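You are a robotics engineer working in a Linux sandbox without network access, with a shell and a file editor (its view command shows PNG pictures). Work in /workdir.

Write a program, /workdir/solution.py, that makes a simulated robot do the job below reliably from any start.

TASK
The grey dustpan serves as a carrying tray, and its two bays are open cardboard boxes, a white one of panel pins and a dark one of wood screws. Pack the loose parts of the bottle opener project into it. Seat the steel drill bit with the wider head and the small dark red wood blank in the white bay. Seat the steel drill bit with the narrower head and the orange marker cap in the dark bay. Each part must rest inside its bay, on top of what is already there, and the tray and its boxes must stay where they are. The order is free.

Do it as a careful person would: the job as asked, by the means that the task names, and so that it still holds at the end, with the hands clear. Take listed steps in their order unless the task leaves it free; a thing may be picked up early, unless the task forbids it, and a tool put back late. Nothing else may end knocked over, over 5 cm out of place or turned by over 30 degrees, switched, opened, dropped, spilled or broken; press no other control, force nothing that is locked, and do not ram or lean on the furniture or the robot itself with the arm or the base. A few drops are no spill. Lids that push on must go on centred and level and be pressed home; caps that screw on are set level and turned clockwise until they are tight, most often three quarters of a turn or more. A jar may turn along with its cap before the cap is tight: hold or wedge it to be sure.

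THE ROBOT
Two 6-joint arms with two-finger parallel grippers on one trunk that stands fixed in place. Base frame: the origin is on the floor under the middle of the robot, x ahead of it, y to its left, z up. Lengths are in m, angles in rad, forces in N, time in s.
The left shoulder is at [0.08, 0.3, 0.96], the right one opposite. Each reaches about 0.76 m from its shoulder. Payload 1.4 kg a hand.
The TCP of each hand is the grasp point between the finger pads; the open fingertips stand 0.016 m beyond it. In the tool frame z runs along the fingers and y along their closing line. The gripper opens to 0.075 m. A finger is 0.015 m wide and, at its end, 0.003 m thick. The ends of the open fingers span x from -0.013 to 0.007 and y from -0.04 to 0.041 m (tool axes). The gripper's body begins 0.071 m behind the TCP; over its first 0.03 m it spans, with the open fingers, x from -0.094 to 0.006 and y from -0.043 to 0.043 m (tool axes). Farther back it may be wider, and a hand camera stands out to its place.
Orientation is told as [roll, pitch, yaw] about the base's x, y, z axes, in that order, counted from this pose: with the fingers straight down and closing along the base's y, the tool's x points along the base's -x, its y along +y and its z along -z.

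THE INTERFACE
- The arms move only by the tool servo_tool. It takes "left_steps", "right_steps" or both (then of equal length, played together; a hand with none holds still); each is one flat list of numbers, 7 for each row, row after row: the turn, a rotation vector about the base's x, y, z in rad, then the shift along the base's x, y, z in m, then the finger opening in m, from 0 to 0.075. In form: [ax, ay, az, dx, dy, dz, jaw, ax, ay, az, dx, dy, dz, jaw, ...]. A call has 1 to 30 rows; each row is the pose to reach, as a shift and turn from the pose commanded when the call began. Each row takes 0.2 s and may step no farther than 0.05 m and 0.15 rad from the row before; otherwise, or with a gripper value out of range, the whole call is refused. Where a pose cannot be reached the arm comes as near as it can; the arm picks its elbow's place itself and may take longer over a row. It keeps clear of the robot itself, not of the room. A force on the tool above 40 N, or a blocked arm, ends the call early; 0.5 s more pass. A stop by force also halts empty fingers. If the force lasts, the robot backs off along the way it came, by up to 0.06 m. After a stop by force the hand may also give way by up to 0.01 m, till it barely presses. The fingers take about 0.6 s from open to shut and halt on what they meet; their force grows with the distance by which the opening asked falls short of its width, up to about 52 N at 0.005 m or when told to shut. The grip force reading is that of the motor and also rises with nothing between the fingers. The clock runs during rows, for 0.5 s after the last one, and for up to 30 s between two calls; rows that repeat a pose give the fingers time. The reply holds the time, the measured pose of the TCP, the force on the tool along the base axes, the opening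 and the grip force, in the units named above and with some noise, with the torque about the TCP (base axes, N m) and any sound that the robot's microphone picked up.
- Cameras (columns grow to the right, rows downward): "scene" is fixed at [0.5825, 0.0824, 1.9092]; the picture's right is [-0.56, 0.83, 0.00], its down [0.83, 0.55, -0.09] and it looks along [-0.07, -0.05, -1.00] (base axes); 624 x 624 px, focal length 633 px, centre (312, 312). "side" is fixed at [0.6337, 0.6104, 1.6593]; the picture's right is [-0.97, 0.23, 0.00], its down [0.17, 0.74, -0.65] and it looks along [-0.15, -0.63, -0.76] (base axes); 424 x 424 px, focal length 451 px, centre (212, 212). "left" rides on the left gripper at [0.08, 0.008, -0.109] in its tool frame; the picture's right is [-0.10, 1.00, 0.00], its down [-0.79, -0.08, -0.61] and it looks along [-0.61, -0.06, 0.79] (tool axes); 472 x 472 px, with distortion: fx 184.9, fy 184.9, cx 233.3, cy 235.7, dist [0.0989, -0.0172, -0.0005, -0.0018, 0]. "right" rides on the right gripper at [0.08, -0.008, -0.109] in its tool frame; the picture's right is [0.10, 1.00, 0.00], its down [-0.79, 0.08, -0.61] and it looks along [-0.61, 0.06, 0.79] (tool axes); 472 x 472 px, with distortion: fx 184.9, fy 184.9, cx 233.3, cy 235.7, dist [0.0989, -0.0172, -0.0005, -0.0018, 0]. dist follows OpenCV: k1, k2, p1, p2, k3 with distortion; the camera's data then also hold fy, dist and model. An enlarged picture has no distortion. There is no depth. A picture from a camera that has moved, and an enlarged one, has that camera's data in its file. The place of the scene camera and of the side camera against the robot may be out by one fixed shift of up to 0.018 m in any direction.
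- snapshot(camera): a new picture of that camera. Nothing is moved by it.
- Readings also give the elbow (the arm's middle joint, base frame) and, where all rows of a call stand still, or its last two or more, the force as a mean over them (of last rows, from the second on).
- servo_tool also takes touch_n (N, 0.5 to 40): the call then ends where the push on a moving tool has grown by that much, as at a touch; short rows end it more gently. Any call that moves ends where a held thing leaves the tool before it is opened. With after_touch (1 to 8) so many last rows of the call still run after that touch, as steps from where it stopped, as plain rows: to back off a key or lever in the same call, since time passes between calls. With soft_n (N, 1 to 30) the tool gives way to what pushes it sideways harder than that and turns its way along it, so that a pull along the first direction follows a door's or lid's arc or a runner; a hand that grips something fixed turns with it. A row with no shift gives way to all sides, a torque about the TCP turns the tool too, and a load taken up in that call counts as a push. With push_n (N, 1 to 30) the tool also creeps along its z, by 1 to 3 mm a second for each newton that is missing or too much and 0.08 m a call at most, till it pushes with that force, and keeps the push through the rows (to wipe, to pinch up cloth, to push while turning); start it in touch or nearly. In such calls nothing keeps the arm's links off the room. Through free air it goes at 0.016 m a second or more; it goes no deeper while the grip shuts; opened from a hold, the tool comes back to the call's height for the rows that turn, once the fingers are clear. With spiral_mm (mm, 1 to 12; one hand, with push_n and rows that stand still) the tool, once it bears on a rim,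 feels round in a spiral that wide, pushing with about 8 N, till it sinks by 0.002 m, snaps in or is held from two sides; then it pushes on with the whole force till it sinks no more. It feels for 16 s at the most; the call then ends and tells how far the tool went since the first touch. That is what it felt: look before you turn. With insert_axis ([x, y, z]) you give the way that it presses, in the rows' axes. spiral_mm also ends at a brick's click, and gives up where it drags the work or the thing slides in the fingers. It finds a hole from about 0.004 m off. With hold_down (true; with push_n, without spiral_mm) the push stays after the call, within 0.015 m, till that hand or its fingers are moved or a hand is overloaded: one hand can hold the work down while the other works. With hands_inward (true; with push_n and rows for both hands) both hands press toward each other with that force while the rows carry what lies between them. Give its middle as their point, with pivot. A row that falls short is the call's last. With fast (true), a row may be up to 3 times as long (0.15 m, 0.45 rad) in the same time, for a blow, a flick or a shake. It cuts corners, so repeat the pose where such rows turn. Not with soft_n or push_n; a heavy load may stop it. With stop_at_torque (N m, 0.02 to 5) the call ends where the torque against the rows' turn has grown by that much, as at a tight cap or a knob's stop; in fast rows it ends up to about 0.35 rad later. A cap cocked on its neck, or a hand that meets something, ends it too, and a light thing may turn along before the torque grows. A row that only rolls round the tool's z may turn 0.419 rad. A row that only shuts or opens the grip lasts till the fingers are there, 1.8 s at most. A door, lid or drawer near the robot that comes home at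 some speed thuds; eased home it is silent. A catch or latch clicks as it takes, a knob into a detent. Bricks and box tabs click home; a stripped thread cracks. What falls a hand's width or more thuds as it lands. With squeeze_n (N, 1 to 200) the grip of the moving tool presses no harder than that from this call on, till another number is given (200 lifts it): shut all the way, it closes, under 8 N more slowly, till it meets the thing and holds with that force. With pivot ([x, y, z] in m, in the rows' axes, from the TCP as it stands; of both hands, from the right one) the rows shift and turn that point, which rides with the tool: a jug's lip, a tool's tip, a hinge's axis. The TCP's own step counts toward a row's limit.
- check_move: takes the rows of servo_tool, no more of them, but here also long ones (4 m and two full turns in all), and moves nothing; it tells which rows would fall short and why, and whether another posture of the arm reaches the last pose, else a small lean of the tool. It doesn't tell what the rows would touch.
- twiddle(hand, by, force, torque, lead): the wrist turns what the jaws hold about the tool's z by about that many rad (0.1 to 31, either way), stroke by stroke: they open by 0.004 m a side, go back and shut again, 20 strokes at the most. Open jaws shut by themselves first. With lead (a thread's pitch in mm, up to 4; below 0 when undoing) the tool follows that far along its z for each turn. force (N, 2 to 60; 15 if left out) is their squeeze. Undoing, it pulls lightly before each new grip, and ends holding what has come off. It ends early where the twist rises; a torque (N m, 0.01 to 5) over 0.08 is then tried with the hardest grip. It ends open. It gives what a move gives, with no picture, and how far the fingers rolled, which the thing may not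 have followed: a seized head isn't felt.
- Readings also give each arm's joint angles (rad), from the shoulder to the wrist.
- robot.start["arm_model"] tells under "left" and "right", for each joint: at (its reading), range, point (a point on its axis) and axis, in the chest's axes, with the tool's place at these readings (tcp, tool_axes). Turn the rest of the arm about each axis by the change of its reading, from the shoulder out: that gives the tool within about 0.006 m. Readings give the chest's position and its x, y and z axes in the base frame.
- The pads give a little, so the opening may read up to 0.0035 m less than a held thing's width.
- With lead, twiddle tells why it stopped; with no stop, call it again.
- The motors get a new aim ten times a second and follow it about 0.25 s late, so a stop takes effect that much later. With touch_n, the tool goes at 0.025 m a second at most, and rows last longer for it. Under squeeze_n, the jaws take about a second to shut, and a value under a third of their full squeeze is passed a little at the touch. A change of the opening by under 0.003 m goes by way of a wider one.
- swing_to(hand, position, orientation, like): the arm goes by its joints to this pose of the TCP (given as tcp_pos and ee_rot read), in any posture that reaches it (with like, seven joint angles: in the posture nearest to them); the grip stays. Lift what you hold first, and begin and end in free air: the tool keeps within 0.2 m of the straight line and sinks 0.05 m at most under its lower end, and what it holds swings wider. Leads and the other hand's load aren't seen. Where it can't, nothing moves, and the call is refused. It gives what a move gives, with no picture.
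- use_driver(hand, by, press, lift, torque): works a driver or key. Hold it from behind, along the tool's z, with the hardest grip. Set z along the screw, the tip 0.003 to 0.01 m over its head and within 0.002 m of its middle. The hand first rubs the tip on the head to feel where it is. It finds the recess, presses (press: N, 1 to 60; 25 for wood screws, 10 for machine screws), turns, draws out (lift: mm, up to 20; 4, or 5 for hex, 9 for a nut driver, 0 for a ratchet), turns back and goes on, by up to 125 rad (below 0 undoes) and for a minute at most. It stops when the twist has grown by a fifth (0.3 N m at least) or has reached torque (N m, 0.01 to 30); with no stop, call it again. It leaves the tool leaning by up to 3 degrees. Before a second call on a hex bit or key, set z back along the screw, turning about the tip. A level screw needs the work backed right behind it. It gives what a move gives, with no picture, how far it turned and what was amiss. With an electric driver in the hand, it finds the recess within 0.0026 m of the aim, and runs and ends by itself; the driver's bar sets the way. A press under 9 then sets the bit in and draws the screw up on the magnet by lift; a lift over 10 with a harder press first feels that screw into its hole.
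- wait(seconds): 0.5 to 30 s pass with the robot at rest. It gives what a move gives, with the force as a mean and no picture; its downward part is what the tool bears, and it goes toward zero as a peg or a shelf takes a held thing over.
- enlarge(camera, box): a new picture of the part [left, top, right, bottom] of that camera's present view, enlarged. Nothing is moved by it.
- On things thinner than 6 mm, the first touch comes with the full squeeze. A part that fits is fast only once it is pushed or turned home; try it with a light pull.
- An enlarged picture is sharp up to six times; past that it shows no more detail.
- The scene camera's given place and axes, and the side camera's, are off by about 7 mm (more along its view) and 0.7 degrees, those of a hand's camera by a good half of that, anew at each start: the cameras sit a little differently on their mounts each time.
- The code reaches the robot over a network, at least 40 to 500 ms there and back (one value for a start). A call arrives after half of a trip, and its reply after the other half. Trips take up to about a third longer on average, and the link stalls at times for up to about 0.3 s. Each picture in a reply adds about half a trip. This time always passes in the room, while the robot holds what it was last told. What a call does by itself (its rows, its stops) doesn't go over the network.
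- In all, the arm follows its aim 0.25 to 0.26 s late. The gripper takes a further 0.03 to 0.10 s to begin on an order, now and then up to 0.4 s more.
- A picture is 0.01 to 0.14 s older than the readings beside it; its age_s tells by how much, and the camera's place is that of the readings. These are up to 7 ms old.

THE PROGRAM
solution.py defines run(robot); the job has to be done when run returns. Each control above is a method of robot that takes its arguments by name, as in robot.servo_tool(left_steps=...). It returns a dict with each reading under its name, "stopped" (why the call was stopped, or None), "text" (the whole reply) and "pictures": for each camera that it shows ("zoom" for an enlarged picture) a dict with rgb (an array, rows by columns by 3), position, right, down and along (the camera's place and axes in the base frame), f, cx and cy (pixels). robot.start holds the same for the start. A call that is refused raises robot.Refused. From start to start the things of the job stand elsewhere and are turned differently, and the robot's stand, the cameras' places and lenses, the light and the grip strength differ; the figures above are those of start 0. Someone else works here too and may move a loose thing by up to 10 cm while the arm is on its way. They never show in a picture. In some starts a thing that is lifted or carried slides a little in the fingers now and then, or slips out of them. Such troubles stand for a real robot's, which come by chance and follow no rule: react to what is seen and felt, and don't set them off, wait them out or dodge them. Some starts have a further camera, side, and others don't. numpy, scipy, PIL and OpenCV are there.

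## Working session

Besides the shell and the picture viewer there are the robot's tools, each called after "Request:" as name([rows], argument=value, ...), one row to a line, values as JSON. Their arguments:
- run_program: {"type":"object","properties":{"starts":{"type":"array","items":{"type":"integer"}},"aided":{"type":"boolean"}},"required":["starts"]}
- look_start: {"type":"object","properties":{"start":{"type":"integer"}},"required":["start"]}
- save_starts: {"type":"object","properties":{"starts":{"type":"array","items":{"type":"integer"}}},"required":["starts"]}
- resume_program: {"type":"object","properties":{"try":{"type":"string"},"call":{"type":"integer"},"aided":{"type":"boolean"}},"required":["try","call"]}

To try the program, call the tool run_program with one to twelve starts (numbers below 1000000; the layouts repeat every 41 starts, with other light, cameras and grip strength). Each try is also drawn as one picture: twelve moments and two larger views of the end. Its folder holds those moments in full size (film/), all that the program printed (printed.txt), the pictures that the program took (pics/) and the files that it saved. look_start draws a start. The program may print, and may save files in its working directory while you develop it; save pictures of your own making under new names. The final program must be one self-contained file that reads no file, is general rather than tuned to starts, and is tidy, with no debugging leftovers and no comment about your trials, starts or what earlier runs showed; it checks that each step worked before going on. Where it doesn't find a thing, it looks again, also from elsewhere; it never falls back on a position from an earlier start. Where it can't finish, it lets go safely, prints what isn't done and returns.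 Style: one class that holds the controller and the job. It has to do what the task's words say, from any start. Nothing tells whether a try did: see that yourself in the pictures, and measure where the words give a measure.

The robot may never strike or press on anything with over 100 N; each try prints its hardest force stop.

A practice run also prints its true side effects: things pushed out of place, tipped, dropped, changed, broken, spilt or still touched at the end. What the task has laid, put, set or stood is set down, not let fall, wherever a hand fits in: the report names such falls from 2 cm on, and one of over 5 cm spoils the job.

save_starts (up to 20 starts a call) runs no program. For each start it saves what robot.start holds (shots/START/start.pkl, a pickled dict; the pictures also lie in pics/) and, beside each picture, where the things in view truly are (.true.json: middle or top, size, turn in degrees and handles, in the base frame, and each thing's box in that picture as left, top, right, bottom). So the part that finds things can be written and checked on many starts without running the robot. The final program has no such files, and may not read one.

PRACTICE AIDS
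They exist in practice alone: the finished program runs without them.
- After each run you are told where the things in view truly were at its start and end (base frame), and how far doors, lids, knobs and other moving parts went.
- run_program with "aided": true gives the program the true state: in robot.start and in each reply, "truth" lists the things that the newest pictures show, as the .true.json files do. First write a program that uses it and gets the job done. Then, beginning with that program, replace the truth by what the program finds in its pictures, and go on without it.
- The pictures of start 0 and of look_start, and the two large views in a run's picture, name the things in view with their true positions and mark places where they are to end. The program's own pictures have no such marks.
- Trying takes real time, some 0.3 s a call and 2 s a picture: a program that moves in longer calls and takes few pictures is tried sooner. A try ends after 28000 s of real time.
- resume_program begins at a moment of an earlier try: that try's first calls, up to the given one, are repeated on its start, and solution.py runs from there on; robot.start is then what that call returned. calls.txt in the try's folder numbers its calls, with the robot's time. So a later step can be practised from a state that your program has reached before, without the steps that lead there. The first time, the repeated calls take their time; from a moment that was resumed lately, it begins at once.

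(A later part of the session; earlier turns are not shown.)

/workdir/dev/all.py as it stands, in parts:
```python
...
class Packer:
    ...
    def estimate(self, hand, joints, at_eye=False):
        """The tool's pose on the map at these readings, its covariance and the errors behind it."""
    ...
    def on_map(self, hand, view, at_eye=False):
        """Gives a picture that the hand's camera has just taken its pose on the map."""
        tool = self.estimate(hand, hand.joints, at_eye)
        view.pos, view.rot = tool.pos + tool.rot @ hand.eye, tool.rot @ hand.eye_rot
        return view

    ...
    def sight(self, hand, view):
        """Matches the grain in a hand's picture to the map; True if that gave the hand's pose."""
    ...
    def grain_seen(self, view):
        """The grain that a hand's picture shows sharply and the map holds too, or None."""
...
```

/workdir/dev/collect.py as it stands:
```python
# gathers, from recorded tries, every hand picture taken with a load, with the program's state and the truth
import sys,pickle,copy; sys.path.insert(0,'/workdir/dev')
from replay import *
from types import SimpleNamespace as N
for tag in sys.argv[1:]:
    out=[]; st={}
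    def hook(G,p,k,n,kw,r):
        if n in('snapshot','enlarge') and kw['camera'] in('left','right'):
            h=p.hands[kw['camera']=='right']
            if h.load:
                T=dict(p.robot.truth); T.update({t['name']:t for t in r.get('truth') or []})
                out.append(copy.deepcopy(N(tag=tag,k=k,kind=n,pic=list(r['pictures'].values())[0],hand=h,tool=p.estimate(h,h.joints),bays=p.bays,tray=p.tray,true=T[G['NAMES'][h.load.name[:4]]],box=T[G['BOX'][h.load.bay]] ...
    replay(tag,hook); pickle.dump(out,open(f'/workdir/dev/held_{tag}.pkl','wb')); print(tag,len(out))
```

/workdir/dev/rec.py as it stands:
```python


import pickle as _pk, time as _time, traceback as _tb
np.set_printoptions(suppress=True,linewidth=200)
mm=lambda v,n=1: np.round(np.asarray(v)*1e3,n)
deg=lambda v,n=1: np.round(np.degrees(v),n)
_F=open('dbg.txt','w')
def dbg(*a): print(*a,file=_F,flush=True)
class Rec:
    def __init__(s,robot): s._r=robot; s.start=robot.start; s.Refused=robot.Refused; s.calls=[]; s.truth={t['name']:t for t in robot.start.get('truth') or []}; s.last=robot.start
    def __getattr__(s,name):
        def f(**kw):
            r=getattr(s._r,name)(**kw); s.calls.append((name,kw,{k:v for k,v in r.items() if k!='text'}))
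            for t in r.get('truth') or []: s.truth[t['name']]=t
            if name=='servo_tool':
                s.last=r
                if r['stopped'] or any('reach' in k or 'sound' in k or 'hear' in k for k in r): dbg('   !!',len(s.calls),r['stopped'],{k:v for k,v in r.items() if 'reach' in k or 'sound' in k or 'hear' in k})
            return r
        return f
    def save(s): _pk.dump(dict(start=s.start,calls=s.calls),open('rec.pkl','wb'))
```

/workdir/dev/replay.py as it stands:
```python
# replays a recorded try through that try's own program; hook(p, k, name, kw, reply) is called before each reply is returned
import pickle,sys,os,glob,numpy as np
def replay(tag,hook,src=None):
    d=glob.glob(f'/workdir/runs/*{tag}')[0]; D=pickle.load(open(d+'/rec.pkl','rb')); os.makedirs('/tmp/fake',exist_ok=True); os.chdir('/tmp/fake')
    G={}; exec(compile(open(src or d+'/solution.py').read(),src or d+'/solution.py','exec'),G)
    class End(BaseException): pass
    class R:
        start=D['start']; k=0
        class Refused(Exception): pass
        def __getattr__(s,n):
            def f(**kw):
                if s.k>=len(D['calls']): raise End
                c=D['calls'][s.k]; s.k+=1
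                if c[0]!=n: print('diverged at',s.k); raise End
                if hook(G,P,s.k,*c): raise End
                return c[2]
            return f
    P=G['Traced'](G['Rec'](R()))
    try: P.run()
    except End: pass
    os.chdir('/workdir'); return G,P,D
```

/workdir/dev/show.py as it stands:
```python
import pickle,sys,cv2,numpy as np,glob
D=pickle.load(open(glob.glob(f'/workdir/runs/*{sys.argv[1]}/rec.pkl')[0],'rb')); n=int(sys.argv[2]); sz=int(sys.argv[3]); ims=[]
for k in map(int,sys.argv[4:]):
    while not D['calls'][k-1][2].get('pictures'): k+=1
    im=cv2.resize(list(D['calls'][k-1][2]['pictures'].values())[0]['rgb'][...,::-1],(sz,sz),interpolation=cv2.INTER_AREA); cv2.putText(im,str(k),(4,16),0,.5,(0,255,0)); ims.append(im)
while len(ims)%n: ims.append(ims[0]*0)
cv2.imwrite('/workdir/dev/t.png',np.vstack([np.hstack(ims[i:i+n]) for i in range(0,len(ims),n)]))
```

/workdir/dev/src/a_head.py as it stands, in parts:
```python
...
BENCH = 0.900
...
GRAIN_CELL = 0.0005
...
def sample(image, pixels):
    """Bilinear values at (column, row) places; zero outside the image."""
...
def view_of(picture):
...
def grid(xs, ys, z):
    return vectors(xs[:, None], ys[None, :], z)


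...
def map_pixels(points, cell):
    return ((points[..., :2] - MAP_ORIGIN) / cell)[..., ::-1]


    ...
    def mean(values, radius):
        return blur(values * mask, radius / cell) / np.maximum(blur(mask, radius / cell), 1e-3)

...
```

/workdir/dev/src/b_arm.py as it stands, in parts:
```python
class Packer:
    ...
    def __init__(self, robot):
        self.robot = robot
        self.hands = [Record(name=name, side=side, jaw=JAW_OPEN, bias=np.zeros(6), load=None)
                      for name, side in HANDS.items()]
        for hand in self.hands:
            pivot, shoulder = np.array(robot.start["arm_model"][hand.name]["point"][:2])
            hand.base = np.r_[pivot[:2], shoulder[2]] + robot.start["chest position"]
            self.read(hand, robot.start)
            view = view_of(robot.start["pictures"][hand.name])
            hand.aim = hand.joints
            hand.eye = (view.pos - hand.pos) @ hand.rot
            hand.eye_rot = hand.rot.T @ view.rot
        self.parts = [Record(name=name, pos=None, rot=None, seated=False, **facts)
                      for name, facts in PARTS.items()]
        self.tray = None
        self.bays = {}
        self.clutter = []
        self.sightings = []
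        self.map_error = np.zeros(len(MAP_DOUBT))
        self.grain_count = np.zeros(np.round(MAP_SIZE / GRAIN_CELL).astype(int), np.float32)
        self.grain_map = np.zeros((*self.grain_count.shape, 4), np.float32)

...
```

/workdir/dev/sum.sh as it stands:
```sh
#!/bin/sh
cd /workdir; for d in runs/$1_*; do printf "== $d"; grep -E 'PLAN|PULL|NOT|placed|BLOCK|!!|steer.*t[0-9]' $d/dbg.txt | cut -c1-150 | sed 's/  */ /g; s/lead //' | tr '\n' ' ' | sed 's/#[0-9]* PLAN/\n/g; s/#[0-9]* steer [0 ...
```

```bash
cd /workdir && dev/sum.sh 015
```

```text
== runs/015_start10
 wide [-32 158 912]t99 l 0 1 5 tilt [15] [1 2 -13] [-10 23 1]  [0 -15 991]t66  [-5 -8 943]t63 #76 placed [-5 -8 943]t63 
 wood [120 182 910]t0 l 0 1 3 tilt [44] [-10 -5 -15] [177 5 14]  [10 -14 979]t12  [10 -14 935]t8 #118 placed [10 -13 917]t0 
 narr [13 -118 908]t94 r 0 1 5 tilt [36] [6 -10 -18] [174 -31 31]  [4 1 991]t114  [5 10 933]t118 #156 placed [-5 8 915]t94 
 mark [-99 -143 906]t90 r 0 0 2 tilt [0] [9 -9 -21] [5 0 -21]  [11 15 968]t89  [10 13 933]t91 #197 placed [17 9 913]t90 
== runs/015_start15
 wide [-32 158 912]t99 l 0 1 10 tilt [30] [-5 -4 -5] [1 -26 -46]  [10 5 990]t109  [9 -7 944]t112 #78 placed [17 -8 919]t99 
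 wood [147 184 910]t0 l 1 6336 6 tilt [56] [8 -9 -3] [0 -7 -2] #81 PULL 12 [-14 104 67 18 20 174] 4.0 [-61 9 0] #94 BLOCKED 5 [-2.6 -0.4 -8.0] [26]  
 wood [94 191 910]t0 l 1 51 6 tilt [52] [7 -8 -2] [0 -6 -5] #99 PULL 7 [-16 92 71 52 -20 -191] 4.0 [-30 4 0] 
 wood [94 191 910]t0 l 1 55 6 tilt [52] [7 -7 -2] [-2 -7 -5] #105 PULL 7 [-16 92 71 52 -20 -191] 4.0 [-30 4 0] #118 BLOCKED 5 [-3.6 0.3 -10.1] [25]  
 narr [13 -118 908]t94 r 0 1 7 tilt [36] [5 -6 -14] [168 -29 36]  [6 -3 988]t115  [5 8 935]t117 #158 placed [25 4 915]t94 
 mark [-99 -143 906]t90 r 1 3 3 tilt [12] [4 -9 -19] [187 1 29]  [11 6 974]t93  [8 4 935]t92 #195 placed [-5 4 914]t90 
== runs/015_start19
 wide [-32 158 912]t99 l 0 1 10 tilt [30] [-4 -4 -5] [-1 -27 -45]  [7 1 988]t107  [6 -5 953]t109 #72 placed [18 -5 919]t99 
 wood [112 130 910]t0 l 1 4483 6 tilt [56] [7 -6 -3] [176 7 -2] #75 PULL 9 [-25 107 52 46 -20 -191] 4.0 [-44 19 0] 
 wood [112 130 910]t0 l 1 4429 6 tilt [56] [7 -9 -4] [179 8 0] #81 PULL 9 [-25 107 52 46 -20 -191] 4.0 [-44 19 0] 
 wood [112 130 910]t0 l 1 4430 6 tilt [56] [8 -8 -3] [180 8 0] #87 PULL 9 [-25 107 52 46 -20 -191] 4.0 [-44 19 0] 
 narr [13 -118 908]t94 r 0 1 7 tilt [36] [5 -6 -14] [168 -28 36]  [9 -4 989]t115  [8 6 938]t118 #127 placed [15 1 915]t94 
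 mark [-99 -143 906]t90 r 0 1 4 tilt [12] [0 -10 -14] [-3 12 -30]  [10 4 976]t80  [10 5 946]t79 #162 placed [-22 0 914]t90 
== runs/015_start5
 wide [-32 158 912]t99 l 0 1 9 tilt [30] [-5 -8 -6] [6 -25 -47]  [6 5 986]t104  [5 -4 954]t105 #70 placed [15 -6 919]t99 
 wood [27 305 910]t0 l 0 2 7 tilt [48] [-1 -6 -3] [179 14 37]  [8 -4 989]t46  [8 -7 950]t43 #109 placed [1 -20 927]t24 
 narr [13 -118 908]t94 r 0 1 6 tilt [36] [6 -4 -15] [165 -28 35]  [11 -3 990]t117  [10 8 934]t120 #153 placed [22 5 915]t94 
 mark [-99 -143 906]t90 r 0 0 4 tilt [16] [5 -10 -15] [177 -15 30]  [14 5 975]t79  [12 5 933]t78 #190 placed [-2 4 913]t90 
== runs/015_start6
 wide [-32 158 912]t99 l 0 1 5 tilt [30] [-6 -6 -12] [16 -25 -39]  [13 3 986]t109  [10 -9 941]t112 #72 placed [19 -6 919]t99 
 wood [56 305 910]t0 l 0 2 6 tilt [44] [-9 -6 -4] [183 -1 23]  [7 -8 984]t19  [6 -10 942]t15 #113 placed [0 -14 918]t90 
 narr [13 -118 908]t94 r 0 1 7 tilt [36] [4 -9 -13] [173 -27 39]  [5 -4 989]t113  [5 3 935]t116 #150 placed [26 -1 915]t94 
 mark [-97 -143 906]t90 r 0 0 4 tilt [8] [4 -10 -12] [180 -8 32]  [12 2 973]t84  [13 3 942]t83 #186 placed [-23 4 913]t90 
== runs/015_start9
 wide [-32 158 912]t99 l 0 1 5 tilt [30] [-7 -7 -15] [12 -30 -35]  [3 1 995]t106  [6 -8 940]t109 #80 placed [13 -7 919]t99 
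 wood [82 162 910]t0 l 0 167 5 tilt [56] [-9 -1 -8] [192 18 14] #83 PULL 5 [-6 75 94 51 -6 150] 4.0 [-30 4 0] #97 BLOCKED 7 [-2.6 -0.0 -9.5] [23]  
 wood [62 164 910]t0 l 0 2 5 tilt [52] [-6 -1 -5] [200 10 8] #105 NOT PICKED [62 164 910]t0 
 wood [62 164 910]t0 l 0 2 5 tilt [52] [-9 -4 -8] [188 19 23] #112 NOT PICKED [62 164 910]t0 
 narr [13 -118 908]t94 r 0 2 6 tilt [36] [6 -8 -16] [170 -30 32]  [9 -3 990]t115  [7 10 933]t118 #150 placed [19 4 915]t94 
 mark [-99 -143 906]t90 r 0 0 3 tilt [4] [9 -9 -18] [6 3 -23]  [13 2 975]t88  [11 4 936]t86 #184 placed [7 5 914]t90 
```

```bash
cd /workdir && grep -E 'sight|fit' runs/015_start10/dbg.txt | sed -n 11,16p; for s in 19 9 15; do grep -E 'fit wood' runs/015_start$s/dbg.txt | sed -n 2,7p | tr '\n' ' '; echo; done; (python dev/collect.py 015_start10 015_start5 015_start6 & python dev/collect.py 015_start9 015_start15 015_start19; wait) >/dev/null
python dev/show.py 015_start19 1 400 77; cp dev/t.png /tmp/1.png; python dev/show.py 015_start9 1 400 102; cp dev/t.png /tmp/2.png;  python dev/show.py 015_start9 1 400 105; cp dev/t.png /tmp/3.png; python -c "
import cv2,numpy as np; cv2.imwrite('dev/t.png',np.hstack([cv2.imread(f'/tmp/{i}.png') for i in (1,2,3)]))"
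```

```text
#40   sight l True 0.92 [0.5 0.6 -0.6] [0.2 0.3 -0.0]
#40   fit wide 0.57 [-1.1 0.7 0.0] [-0.4]
#43   sight l True 0.92 [1.0 0.0 0.6] [-0.1 -0.1 0.0]
#43   fit wide 0.59 [-0.5 0.6 0.0] [-0.1]
#55   sight l True 0.92 [-1.9 1.0 -2.6] [0.2 -0.1 0.1]
#62   sight l True 0.96 [2.6 7.5 -0.4] [-0.0 0.2 -0.5]
#78   fit wood 0.34 [0.1 -7.7 0.0] [-2.4] #81   fit wood 0.76 [0.0 -0.0 0.0] [-0.1] #84   fit wood 0.33 [-0.4 -7.0 0.0] [-2.6] #87   fit wood 0.76 [0.0 -0.0 0.0] [-0.1] #90   fit wood 0.35 [0.1 -7.3 0.0] [-2.0] #93   fit wood 0.76 [0.0 -0.0 0.0] [-0.1] 
#86   fit wood 0.77 [-0.5 0.5 0.0] [-0.9] #89   fit wood 0.70 [-0.1 1.3 0.0] [-0.7] #102   fit wood 0.62 [-19.2 0.2 0.0] [3.0] #105   fit wood 0.34 [0.5 4.3 0.0] [-0.2] #109   fit wood 0.62 [0.1 -0.1 0.0] [0.1] #112   fit wood 0.32 [0.4 5.1 0.0] [0.1] 
#84   fit wood 0.57 [-0.9 1.2 0.0] [-2.5] #88   fit wood 0.50 [0.2 1.3 0.0] [2.5] #99   fit wood 0.71 [-52.2 4.2 0.0] [-0.1] #102   fit wood 0.37 [1.1 -7.5 0.0] [-2.3] #105   fit wood 0.71 [0.1 -0.0 0.0] [-0.1] #108   fit wood 0.38 [1.1 -7.9 0.0] [-2.2] 
```

View /workdir/dev/t.png

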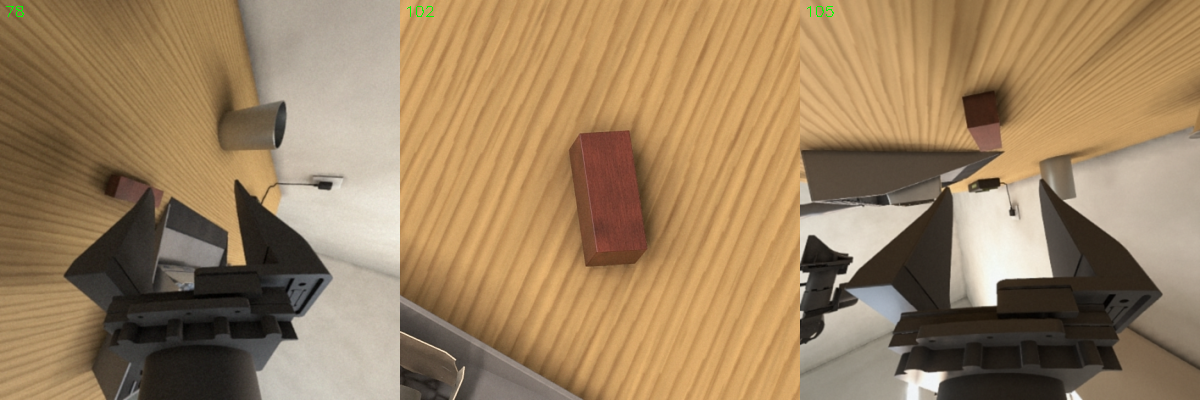

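```bash
cd /workdir && cat > dev/t15.py <<'E'
import sys,copy,cv2; sys.path.insert(0,'/workdir/dev')
from replay import *
K=int(sys.argv[2]); st={}
def hook(G,p,k,n,kw,r):
    if k==K: st['r']=r; st['h']=p.hands[kw['camera']=='right']; return True
G,p,D=replay(sys.argv[1],hook); globals().update({k:v for k,v in G.items() if k[0]!='_' and k!='K'}); h=st['h']
view=p.on_map(h,view_of(st['r']['pictures'][h.name]),True); prior=p.estimate(h,h.joints,True); p.sight(h,view); fit=p.lastfit
ims=[view.rgb.astype('u1')[...,::-1]]
for pose in (prior,fit):
    view.pos,view.rot=pose.pos+pose.rot@h.eye,pose.rot@h.eye_rot; seen=p.grain_seen(view); n=len(seen.image)
    g=grid(seen.corner[0]+np.arange(n)*seen.cell,seen.corner[1]+np.arange(n)*seen.cell,BENCH); m=sample(p.grain_map[...,0],map_pixels(g,GRAIN_CELL))
    im=np.clip(128+60*np.dstack([m,seen.image,m]),0,255).astype('u1'); cv2.circle(im,(n//2,n//2),4,(0,0,255),-1); ims.append(im[121:593,121:593])
    for i in range(150,560,70):
        row=''
        for j in range(150,560,70):
            t=seen.image[i:i+50,j:j+50]; a=m[i-15:i+65,j-15:j+65]
            if (t!=0).mean()>.8 and (a!=0).mean()>.7: s=cv2.matchTemplate(a,t,cv2.TM_CCOEFF_NORMED); u=np.array(np.unravel_index(s.argmax(),s.shape))-15; row+='%5.1f%5.1f %.2f|'%(*(u*.7),s.max())
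            else: row+=' '*15+'|'
        print(row)
    print()
cv2.imwrite('/workdir/dev/t.png',np.hstack(ims))
E
python dev/t15.py 015_start10 62
```

```text
               |               |               |               |               |               |
               |               |               |               |               |               |
               |               |               |               |               |               |
               |               |               |               |               |               |
               |               |               |               |               |               |
               |               |               |               |               |               |

               |               |               |               |               |               |
               |               |               |               |               |               |
               |               |               |               |               |               |
               |               |               |               |               |               |
               |               |               |               |               |               |
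               |               |               |               |               |               |
```

View /workdir/dev/t.png

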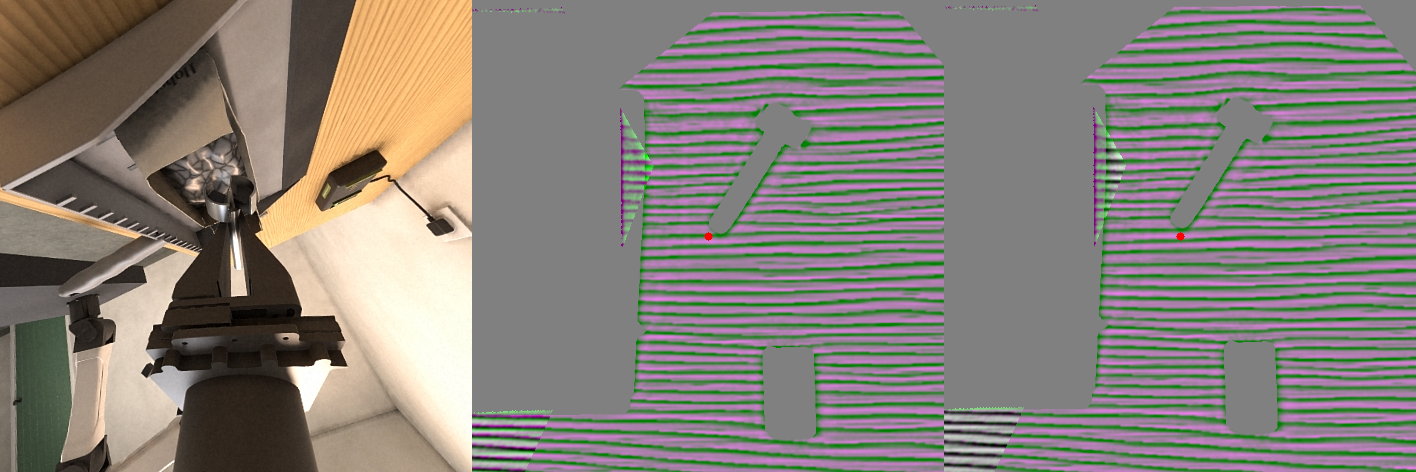

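```bash
cd /workdir && wc -l dev/src/*.py dev/rec.py dev/trace.py && cat dev/src/a_head.py dev/src/b_arm.py
```

```text
  391 dev/src/a_head.py
  131 dev/src/b_arm.py
  203 dev/src/c_sight.py
  213 dev/src/d_scene.py
  171 dev/src/e_plan.py
  128 dev/src/f_job.py
   20 dev/rec.py
   33 dev/trace.py
 1290 total
"""Packs two drill bits, a wood blank and a marker cap into the two boxes in the dustpan.

The scene camera gives a map of the bench: its wood grain, the tray, the bays and the parts.
Each hand finds its true pose on that map by matching the grain in its own camera. Grasp and
release are planned together against a height map, and every step is checked before the next.
Lengths are in m, angles in rad; a pose is a position and a rotation matrix.
"""
from functools import partial
from types import SimpleNamespace as Record

import cv2
import numpy as np
from scipy import ndimage
from scipy.spatial.transform import Rotation

X, Y, Z = np.eye(3)
DOWN = np.diag([-1.0, 1.0, -1.0])
HANDS = {"left": 1, "right": -1}
JAW_OPEN = 0.075
LET_GO = 0.006
PRESSING = 0.019
FINGERTIP = 0.016
PINCH = np.array([-0.002, 0.0, 0.008])

# Joints, in order: heading, shoulder, elbow bend, wrist pitch, wrist swing, roll.
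SHOULDER_OUT, UPPER_ARM, FOREARM, WRIST = 0.020, 0.264, 0.2523, 0.074
FOREARM_KINK = 0.24
WRIST_TO_TCP = np.array([0.044, 0.0, 0.166])
RAISE = np.array([0.0, -1.0, 0.0, 0.0, 0.0, 0.0])
JOINT_LOW = np.array([-1.5, -0.6, 0.24, -1.5, -1.5, -2.03])
JOINT_HIGH = np.array([1.5, 2.0, 2.6, 1.49, 1.5, 2.03])
JOINT_RESERVE = np.array([0.1, 0.1, 0.15, 0.07, 0.2, 0.08])
JOINT_DOUBT = np.array([0.005, 0.006, 0.006, 0.025, 0.025, 0.06])
STEERING = [0, 1, 3]

BENCH = 0.900
RIM = BENCH + 0.055
FILL = BENCH + 0.007
TRAY_HALF = np.array([0.105, 0.121])
BOX_HALF = np.array([0.056, 0.036])
BOTTOM_HALF = np.array([0.053, 0.031])
CARD = 0.0014
MAP_ORIGIN = np.array([0.15, -0.80])
MAP_SIZE = np.array([0.90, 1.60])
MAP_MIDDLE = np.r_[MAP_ORIGIN + MAP_SIZE / 2, BENCH]
MAP_DOUBT = np.array([0.018, 0.018, 0.006, 0.008, 0.008, 0.012, 0.015])
GRAIN_CELL = 0.0005

# A part lies along its own x, head forward; a piece is (from, to, half width).
PARTS = {
    "wide drill bit": dict(
        bay="white", colour="steel", square=False, balance=0.016, hold=(-0.030, 0.012),
        pieces=[(-0.0455, 0.0275, 0.005), (0.0275, 0.0425, 0.0175), (0.0425, 0.0455, 0.001)]),
    "wood blank": dict(
        bay="white", colour="red", square=True, balance=0.0, hold=(-0.018, 0.018),
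        pieces=[(-0.028, 0.028, 0.0108)]),
    "narrow drill bit": dict(
        bay="dark", colour="steel", square=False, balance=0.005, hold=(-0.030, 0.015),
        pieces=[(-0.0455, 0.0330, 0.005), (0.0330, 0.0425, 0.010), (0.0425, 0.0455, 0.001)]),
    "marker cap": dict(
        bay="dark", colour="orange", square=False, balance=0.0, hold=(-0.016, 0.016),
        pieces=[(-0.026, 0.026, 0.0068)]),
}


def rotation(vector):
    vector = np.asarray(vector, float)
    return Rotation.from_rotvec(vector.reshape(-1, 3)).as_matrix().reshape(*vector.shape, 3)


def about(axis, angle):
    return rotation(np.multiply.outer(angle, axis))


def turn_between(start, end):
    return Rotation.from_matrix(end @ inverse(start)).as_rotvec()


def heading_of(rot):
    return np.arctan2(rot[1, 0], rot[0, 0])


def inverse(rot):
    return np.swapaxes(rot, -1, -2)


def turned(rot, vector):
    return (rot @ np.asarray(vector)[..., None])[..., 0]


def placed(points, pos, rot):
    """Points of a body at one pose, or at each of many."""
    return points @ inverse(rot) + pos[..., None, :]


def length(vector):
    return np.linalg.norm(vector, axis=-1)


def dot(a, b):
    return (a * b).sum(axis=-1, keepdims=True)


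def unit(vector):
    return vector / np.maximum(length(vector), 1e-9)[..., None]


def vectors(*parts):
    return np.stack(np.broadcast_arrays(*parts), axis=-1).astype(float)


def polyline(corners, step):
    corners = np.asarray(corners, float)
    return np.vstack([np.linspace(a, b, int(length(b - a) / step) + 1, endpoint=False)
                      for a, b in zip(corners, corners[1:])])


def over(value, limit):
    return np.maximum(value - limit, 0.0)


def ramp(value, low, high):
    return np.clip((value - low) / (high - low), 0.0, 1.0)


def scatter(shift, turn):
    """The covariance of a pose that is uncertain by this much."""
    return np.diag(np.repeat([shift, turn], 3) ** 2)


def blur(image, sigma):
    return cv2.GaussianBlur(image.astype(np.float32), (0, 0), sigma)


def disc(radius):
    return cv2.getStructuringElement(cv2.MORPH_ELLIPSE, (2 * int(round(radius)) + 1,) * 2)


def blobs(mask, radius):
    """Outlines of those parts of a mask that have room for a disc of this radius."""
    mask = cv2.morphologyEx(mask.astype(np.uint8), cv2.MORPH_OPEN, disc(radius))
    return cv2.findContours(mask, cv2.RETR_EXTERNAL, cv2.CHAIN_APPROX_SIMPLE)[0]


def sample(image, pixels):
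    """Bilinear values at (column, row) places; zero outside the image."""
    flat = np.clip(pixels, -9, 30000).reshape(-1, 2).astype(np.float32)
    padded = np.pad(flat, ((0, 1024 - len(flat) % 1024), (0, 0))).reshape(-1, 1024, 2)
    values = cv2.remap(np.asarray(image, np.float32), padded, None, cv2.INTER_LINEAR)
    values = values.reshape(-1, *image.shape[2:])[:len(flat)]
    return values.reshape(pixels.shape[:-1] + image.shape[2:])


def search(cost, seeds, spread, size=300, rounds=10):
    """Least of cost, which rates many parameter rows at once, by a shrinking random search."""
    rng = np.random.default_rng(0)
    best = np.atleast_2d(np.asarray(seeds, float))
    costs = cost(best)
    for scale in np.geomspace(1.0, 0.03, rounds):
        a, b, c = best[rng.integers(len(best), size=(3, size))]
        trial = a + rng.normal(size=a.shape) * spread * scale
        trial += (b - c) * rng.choice([0.0, 0.6], (size, 1)) * (scale < 1.0)
        best, costs = np.vstack([best, trial]), np.r_[costs, cost(trial)]
        keep = np.argsort(costs)[:size // 10]
        best, costs = best[keep], costs[keep]
    return best[0], costs[0]


def view_of(picture):
    axes = np.array([picture["right"], picture["down"], picture["along"]]).T
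    return Record(pos=np.array(picture["position"], float),
                  rot=Rotation.from_matrix(axes).as_matrix(),
                  focal=np.array([picture["f"], picture.get("fy", picture["f"])]),
                  centre=np.array([picture["cx"], picture["cy"]]) - 0.5,
                  dist=picture.get("dist"), rgb=np.asarray(picture["rgb"], np.float32),
                  hidden=np.zeros(picture["rgb"].shape[:2]))


def project(view, points):
    local = (points - view.pos) @ view.rot
    depth = np.maximum(local[..., 2], 1e-4)
    x, y = np.clip(local[..., 0] / depth, -3, 3), np.clip(local[..., 1] / depth, -3, 3)
    if view.dist is not None:
        k1, k2, p1, p2, k3 = view.dist
        r = np.minimum(x * x + y * y, 3.0)
        gain = 1 + r * (k1 + r * (k2 + r * k3))
        x, y = (x * gain + 2 * p1 * x * y + p2 * (r + 2 * x * x),
                y * gain + p1 * (r + 2 * y * y) + 2 * p2 * x * y)
    return view.centre + view.focal * vectors(x, y)


def to_level(eye, rays, level=BENCH):
    """Rays from the eye, stretched down to a level."""
    return rays * ((level - eye[2]) / np.minimum(rays[..., 2], -1e-4))[..., None]


def grid(xs, ys, z):
    return vectors(xs[:, None], ys[None, :], z)


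def map_grid(cell, z):
    xs, ys = (o + cell * np.arange(round(s / cell)) for o, s in zip(MAP_ORIGIN, MAP_SIZE))
    return grid(xs, ys, z)


def map_pixels(points, cell):
    return ((points[..., :2] - MAP_ORIGIN) / cell)[..., ::-1]


def brightness(rgb):
    return np.log(rgb.mean(axis=-1) + 8)


def colours(rgb):
    """How well each pixel fits each material, 0 to 1, judged against the tint of the wood."""
    level = np.log(blur(rgb, 1.0) + 4)
    red, yellow = level[..., 0] - level[..., 1], level[..., 1] - level[..., 2]
    wooden = (yellow > 0.25) & (red > 0.08) & (red < 0.5)
    known = wooden.mean() > 0.03
    red = red - (np.median(red[wooden]) if known else 0.25)
    yellow = yellow - (np.median(yellow[wooden]) if known else 0.42)
    plain = ramp(red, 0.22, 0.12)
    return {"wood": plain * ramp(red, -0.16, -0.10) * ramp(yellow, -0.20, -0.10),
            "steel": plain * ramp(yellow, -0.04, -0.18),
            "red": (1 - plain) * ramp(yellow, 0.02, -0.08),
            "orange": ramp(red, 0.20, 0.40) * ramp(yellow, -0.10, 0.02)}


def grain(rgb, mask, cell):
    """The wood's fine pattern within the mask, free of light and shade."""
    mask = mask.astype(np.float32)

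    def mean(values, radius):
        return blur(values * mask, radius / cell) / np.maximum(blur(mask, radius / cell), 1e-3)

    level = brightness(rgb)
    detail = (mean(level, 0.0006) - mean(level, 0.003)) * mask
    return detail / np.sqrt(mean(detail ** 2, 0.008) + 0.012 ** 2)


def resting_pose(part, x, y, yaw, floor=BENCH):
    tail, _, thin = part.pieces[0]
    neck, _, thick = max(part.pieces, key=lambda piece: piece[2])
    pitch = (thick - thin) / max(neck - tail, 1e-3)
    return vectors(x, y, floor + thin - tail * pitch), about(Z, yaw) @ about(Y, -pitch)


def grip_of(part, tool):
    """The part's pose in the tool's frame."""
    return (part.pos - tool.pos) @ tool.rot, tool.rot.T @ part.rot


def surface(part, pieces=None):
    """Points on a part's surface, in its own frame."""
    rings = []
    for start, end, half in pieces or part.pieces:
        angle = np.linspace(0, 2 * np.pi, 16 if half > 0.008 else 8, endpoint=False)
        ring = vectors(0, np.cos(angle), np.sin(angle))
        ring *= half / (np.abs(ring).max(axis=1, keepdims=True) if part.square else 1)
        rings += [ring + X * s for s in np.linspace(start, end, int((end - start) / 0.007) + 2)]
    return np.vstack(rings)


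def box_outline(part, pos, rot, eye):
    _, end, half = part.pieces[0]
    faces = np.array([np.roll(np.diag([1, a, b]), axis, axis=1)
                      for axis in range(3) for a in (-1, 1) for b in (-1, 1)]).repeat(7, axis=0)
    steps = np.tile(np.linspace(-0.75, 0.75, 7), 12)[:, None]
    points = placed((steps * faces[:, 0] + faces[:, 1] + faces[:, 2]) * [end, half, half], pos, rot)
    along, first, second = (faces[:, index] @ inverse(rot) for index in range(3))
    normals = unit(np.cross(along, points - eye))
    return (points, normals * np.sign(dot(normals, first + second)),
            (dot(first, points - eye) * dot(second, points - eye))[..., 0] < 0)


def round_outline(part, pos, rot, eye):
    pos, axis = pos[:, None], rot[:, None, :, 0]
    side = unit(np.cross(axis, pos - eye))
    arc = np.linspace(-1.1, 1.1, 14)[:, None]
    points, normals = [], []
    for index, (start, end, half) in enumerate(part.pieces[:2]):
        along = np.linspace(start + 0.002, end - 0.002, 6 if index else 16)[:, None]
        for sign, face in ((-1, start), (1, end)):
            points.append(pos + along * axis + sign * half * side)
            normals.append(sign * side + 0 * along)
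            if index == 0 and sign > 0 and len(part.pieces) > 1:
                continue
            ahead, top = np.cross(unit(pos + face * axis - eye), side), np.cross(axis, side)
            slant = dot(top, ahead)
            angles = arc[np.abs(arc[:, 0]) > 0.55 * (index and sign < 0)]
            across, out = np.sin(angles) * side, sign * np.cos(angles)
            points.append(pos + face * axis + half * (across + out * np.sign(slant) * top))
            normals.append(unit(np.abs(slant) * across + out * ahead))
    points, normals = np.concatenate(points, axis=1), np.concatenate(normals, axis=1)
    return points, normals, np.ones(points.shape[:2])


def outline(part, pos, rot, eye):
    """Points on a part's edges at many poses, their outward normals, and which are its outline."""
    return (box_outline if part.square else round_outline)(part, pos, rot, eye)


def finger_section(z):
    """Least and greatest x of a finger, and its thickness, at this z of the tool."""
    return (np.interp(z, [-0.056, -0.050, -0.038, FINGERTIP], [-0.094, -0.090, -0.058, -0.004]),
            0.0065,
            np.interp(z, [-0.060, -0.0135, FINGERTIP], [0.0285, 0.0081, 0.00285]))


def gripper_points(opening):
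    """Points on the edges of the fingers, the gripper's body and its camera, in the tool frame."""
    z = np.r_[np.arange(FINGERTIP, -0.04, -0.004), -0.044, -0.050, -0.056]
    back, front, thick = finger_section(z)
    edges = (front, 0), (front, thick), (back, 0), (back, thick * (1 + 0.4 * ramp(z, 0, -0.055)))
    points = [vectors(x, side * (opening / 2 + y), z) for side in (-1, 1) for x, y in edges]
    rails = polyline([[0.009, 0.05, 0], [-0.097, 0.05, 0], [-0.097, -0.05, 0], [0.009, -0.05, 0],
                      [0.009, 0.05, 0]], 0.015)
    motor = about(Z, np.arange(10) * np.pi / 5) @ (0.033 * X) - WRIST_TO_TCP[0] * X
    camera = np.array([[0.073, 0, -0.122], [0.087, 0, -0.137], [0.102, 0, -0.122],
                       [0.089, 0, -0.107], [0.040, 0, -0.120]])
    return np.vstack(points + [rails - Z * depth for depth in (0.060, 0.087)]
                     + [motor - Z * depth for depth in (0.140, 0.190)]
                     + [camera + Y * y for y in (-0.022, 0.0, 0.022)])


def pose_for(hand, joints):
    heading, shoulder, bend, pitch, swing, roll = np.moveaxis(joints, -1, 0)
    forearm = shoulder + bend
    tilt = forearm + FOREARM_KINK + pitch - np.pi
    out, up = (UPPER_ARM * wave(shoulder) + FOREARM * wave(forearm) - WRIST * wave(tilt)
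               for wave in (np.sin, np.cos))
    rot = about(Z, heading) @ about(Y, tilt) @ about(X, swing) @ about(Z, roll) @ DOWN
    wrist = hand.base + turned(about(Z, heading), vectors(SHOULDER_OUT + out, 0, up))
    return wrist + rot @ WRIST_TO_TCP, rot


def joints_for(hand, pos, rot):
    """The joints for a pose; where it is out of reach, the bend is negative."""
    wrist = pos - rot @ WRIST_TO_TCP - hand.base
    heading = np.arctan2(wrist[..., 1], wrist[..., 0])
    local = about(Z, -heading) @ rot @ DOWN
    tilt = np.arctan2(local[..., 0, 2], local[..., 2, 2])
    out = length(wrist[..., :2]) - SHOULDER_OUT + WRIST * np.sin(tilt)
    up = wrist[..., 2] + WRIST * np.cos(tilt)
    cosine = (out ** 2 + up ** 2 - UPPER_ARM ** 2 - FOREARM ** 2) / (2 * UPPER_ARM * FOREARM)
    bend = np.arccos(np.clip(cosine, -1, 1))
    shoulder = np.arctan2(out, up) - np.arctan2(FOREARM * np.sin(bend),
                                                UPPER_ARM + FOREARM * np.cos(bend))
    return vectors(heading, shoulder, bend - np.sqrt(2 * over(cosine, 1)),
                   tilt + np.pi - shoulder - bend - FOREARM_KINK,
                   -np.arcsin(np.clip(local[..., 1, 2], -1, 1)),
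                   np.arctan2(local[..., 1, 0], local[..., 1, 1]))


def jacobian(hand, joints):
    pos, rot = pose_for(hand, joints)
    nudged_pos, nudged_rot = pose_for(hand, joints + 1e-4 * np.eye(6))
    return np.c_[nudged_pos - pos, turn_between(rot, nudged_rot)].T / 1e-4


def strain(joints):
    """How much of its reserve the worst joint uses; over 1 is beyond its range."""
    return 1 - (np.minimum(joints - JOINT_LOW, JOINT_HIGH - joints) / JOINT_RESERVE).min(axis=-1)


def raised(hand, joints, height):
    """The joints with the tool lifted by the shoulder alone, which is all but straight up."""
    lever = length((pose_for(hand, joints)[0] - hand.base)[..., :2]) - SHOULDER_OUT
    return joints + np.multiply.outer(height / lever, RAISE)


def block(frame, low, high):
    """A solid between two corners, given in the frame of a body."""
    low, high = np.asarray(low, float), np.asarray(high, float)
    return Record(pos=frame.pos + frame.rot @ (low + high) / 2, rot=frame.rot,
                  half=np.abs(high - low) / 2)


def clearance(points, blocks, enough=0.03):
    """The signed distance of each point from the nearest block, up to what is enough."""
    room = np.full(points.shape[:-1], enough).ravel()
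    flat = points.reshape(-1, 3).T
    index = np.flatnonzero(flat[2] < RIM + 0.03 + enough)
    flat = np.ascontiguousarray(flat[:, index])
    for solid in blocks:
        beyond = np.abs(solid.rot.T @ flat - (solid.pos @ solid.rot)[:, None]) - solid.half[:, None]
        near = np.flatnonzero(beyond.max(axis=0) < enough)
        beyond = beyond[:, near]
        distance = length(over(beyond, 0).T) + np.minimum(beyond.max(axis=0), 0)
        room[index[near]] = np.minimum(room[index[near]], distance)
    return room.reshape(points.shape[:-1])


class Packer:
    """The controller of both arms, and the job."""

    def __init__(self, robot):
        self.robot = robot
        self.hands = [Record(name=name, side=side, jaw=JAW_OPEN, bias=np.zeros(6), load=None)
                      for name, side in HANDS.items()]
        for hand in self.hands:
            pivot, shoulder = np.array(robot.start["arm_model"][hand.name]["point"][:2])
            hand.base = np.r_[pivot[:2], shoulder[2]] + robot.start["chest position"]
            self.read(hand, robot.start)
            view = view_of(robot.start["pictures"][hand.name])
            hand.aim = hand.joints
            hand.eye = (view.pos - hand.pos) @ hand.rot
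            hand.eye_rot = hand.rot.T @ view.rot
        self.parts = [Record(name=name, pos=None, rot=None, seated=False, **facts)
                      for name, facts in PARTS.items()]
        self.tray = None
        self.bays = {}
        self.clutter = []
        self.sightings = []
        self.map_error = np.zeros(len(MAP_DOUBT))
        self.grain_count = np.zeros(np.round(MAP_SIZE / GRAIN_CELL).astype(int), np.float32)
        self.grain_map = np.zeros((*self.grain_count.shape, 4), np.float32)

    # ------------------------------------------------------------------ moving

    @staticmethod
    def read(hand, reply):
        hand.pos = np.array(reply[f"{hand.name}_tcp_pos"])
        hand.rot = Rotation.from_euler("xyz", reply[f"{hand.name}_ee_rot"]).as_matrix() @ DOWN
        hand.joints = joints_for(hand, hand.pos, hand.rot)
        hand.width = reply[f"{hand.name}_gripper_width"]

    def servo(self, hand, aims):
        """One call with a row for each set of joints; False if it was cut short."""
        start = pose_for(hand, hand.aim)
        pos, rot = pose_for(hand, aims)
        rows = np.c_[turn_between(start[1], rot), pos - start[0], np.full(len(aims), hand.jaw)]
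        reply = self.robot.servo_tool(**{f"{hand.name}_steps": rows.ravel().tolist()})
        self.read(hand, reply)
        whole = not reply["stopped"] and not any("out of reach" in key for key in reply)
        hand.aim = aims[-1] if whole else hand.joints
        return whole

    def follow(self, hand, waypoints, pace=1.0):
        """Leads the joints smoothly through the waypoints; False if that was cut short."""
        waypoints = np.clip(np.atleast_2d(waypoints), JOINT_LOW, JOINT_HIGH)
        path = np.vstack([polyline([hand.aim, *waypoints], 0.01), waypoints[-1]])
        pos, rot = pose_for(hand, path)
        steps = np.maximum(length(np.diff(pos, axis=0)) / 0.025,
                           length(turn_between(rot[:-1], rot[1:])) / 0.09)
        progress = np.r_[0, np.cumsum(steps + 1e-9)] / pace
        eased = np.sin(np.linspace(0, np.pi / 2, int(progress[-1]) + 2)[1:]) ** 2 * progress[-1]
        aims = np.array([np.interp(eased, progress, joint) for joint in path.T]).T
        return all(self.servo(hand, aims[first:first + 30]) for first in range(0, len(aims), 30))

    def steer(self, hand, pos, within=0.001, under=0.001, up=Z):
        """Leads the soft joints on, down a line to a place on the map or until something is met.

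        Heading and wrist pitch, which have the least friction, correct sideways; the shoulder
        lowers, and raises only a tool that is well too low. Gives the shift that is left.
        """
        for _ in range(16):
            miss = pos - self.estimate(hand, hand.joints).pos
            aside = miss + up * over(-miss[2], 0.0)
            lower = miss[2] < -under - 0.3 * over(self.lead(hand), 0.008)
            there = length(aside[:2]) < within and not lower and miss[2] < 0.006
            if there or self.lead(hand) > PRESSING:
                break
            rise = max(0.8 * miss[2] - 0.001, -0.012) if lower else over(miss[2], 0.003)
            rise *= rise > 0 or length(aside[:2]) < within + 0.002
            rates = jacobian(hand, hand.joints)[:3, STEERING]
            aim = hand.aim.copy()
            aim[STEERING] += np.linalg.solve(rates, [*aside[:2], 0.0] + rise * up)
            if not self.follow(hand, hand.joints + np.clip(aim - hand.joints, -0.07, 0.07), 0.2):
                break
        return pos - self.estimate(hand, hand.joints).pos

    @staticmethod
    def lead(hand):
        """How far the tool is above its aim; that grows as it presses on something."""
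        return hand.pos[2] - pose_for(hand, hand.aim)[0][2]

    def glide(self, hand, shift):
        """Shifts the aim slowly along a straight line."""
        pos, rot = pose_for(hand, hand.aim)
        line = np.linspace(pos, pos + shift, 9)[1:]
        return self.follow(hand, joints_for(hand, line, rot), 0.2)

    def hover(self, hand, target, height):
        """Comes down to this height over the target's pose on the map."""
        goal = raised(hand, self.joints_to(hand, target), height)
        return self.follow(hand, [raised(hand, goal, 0.015), goal], 0.5)

    def lift(self, hand, height):
        return self.follow(hand, raised(hand, hand.aim, height + max(self.lead(hand), 0)), 0.3)

    def set_jaw(self, hand, opening):
        hand.jaw = float(np.clip(opening, 0.0, JAW_OPEN))
        self.servo(hand, np.tile(hand.aim, (3, 1)))

    def travel(self, hand, goal):
        """Goes to the goal by the joints, raised wherever something is in the way."""
        path = np.linspace(hand.aim, goal, 25)
        points = gripper_points(max(hand.jaw, hand.width))
        if hand.load:
            points = np.vstack([points, placed(surface(hand.load), *hand.load.grip)])
        blocks = self.obstacles(hand.load)
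        heights = np.zeros(len(path))
        for _ in range(30):
            pos, rot = pose_for(hand, raised(hand, path, heights) + hand.bias)
            room = clearance(placed(points, pos + self.map_shift(pos), rot), blocks)
            heights += 0.005 * (room.min(axis=1) < 0.018)
        heights = ndimage.uniform_filter1d(ndimage.maximum_filter1d(heights, 7), 5)
        return self.follow(hand, [*raised(hand, path, heights), goal])

    def stance(self, hand, pos, roll):
        """The joints that hold the TCP at a place, with the fingers as steep as is easy."""
        heading = np.arctan2(*(pos - hand.base)[1::-1])
        tilts = np.radians(np.arange(15, 70, 5))
        rot = about(Z, heading) @ about(Y, -tilts) @ about(Z, roll) @ DOWN
        joints = joints_for(hand, np.asarray(pos), rot)
        return joints[np.argmin(over(strain(joints), -1.0))]

    def park(self, hand):
        """Takes the hand out of the scene camera's view of the bench."""
        return self.travel(hand, self.stance(hand, hand.base + [0.22, hand.side * 0.08, 0.05], 0.0))
```

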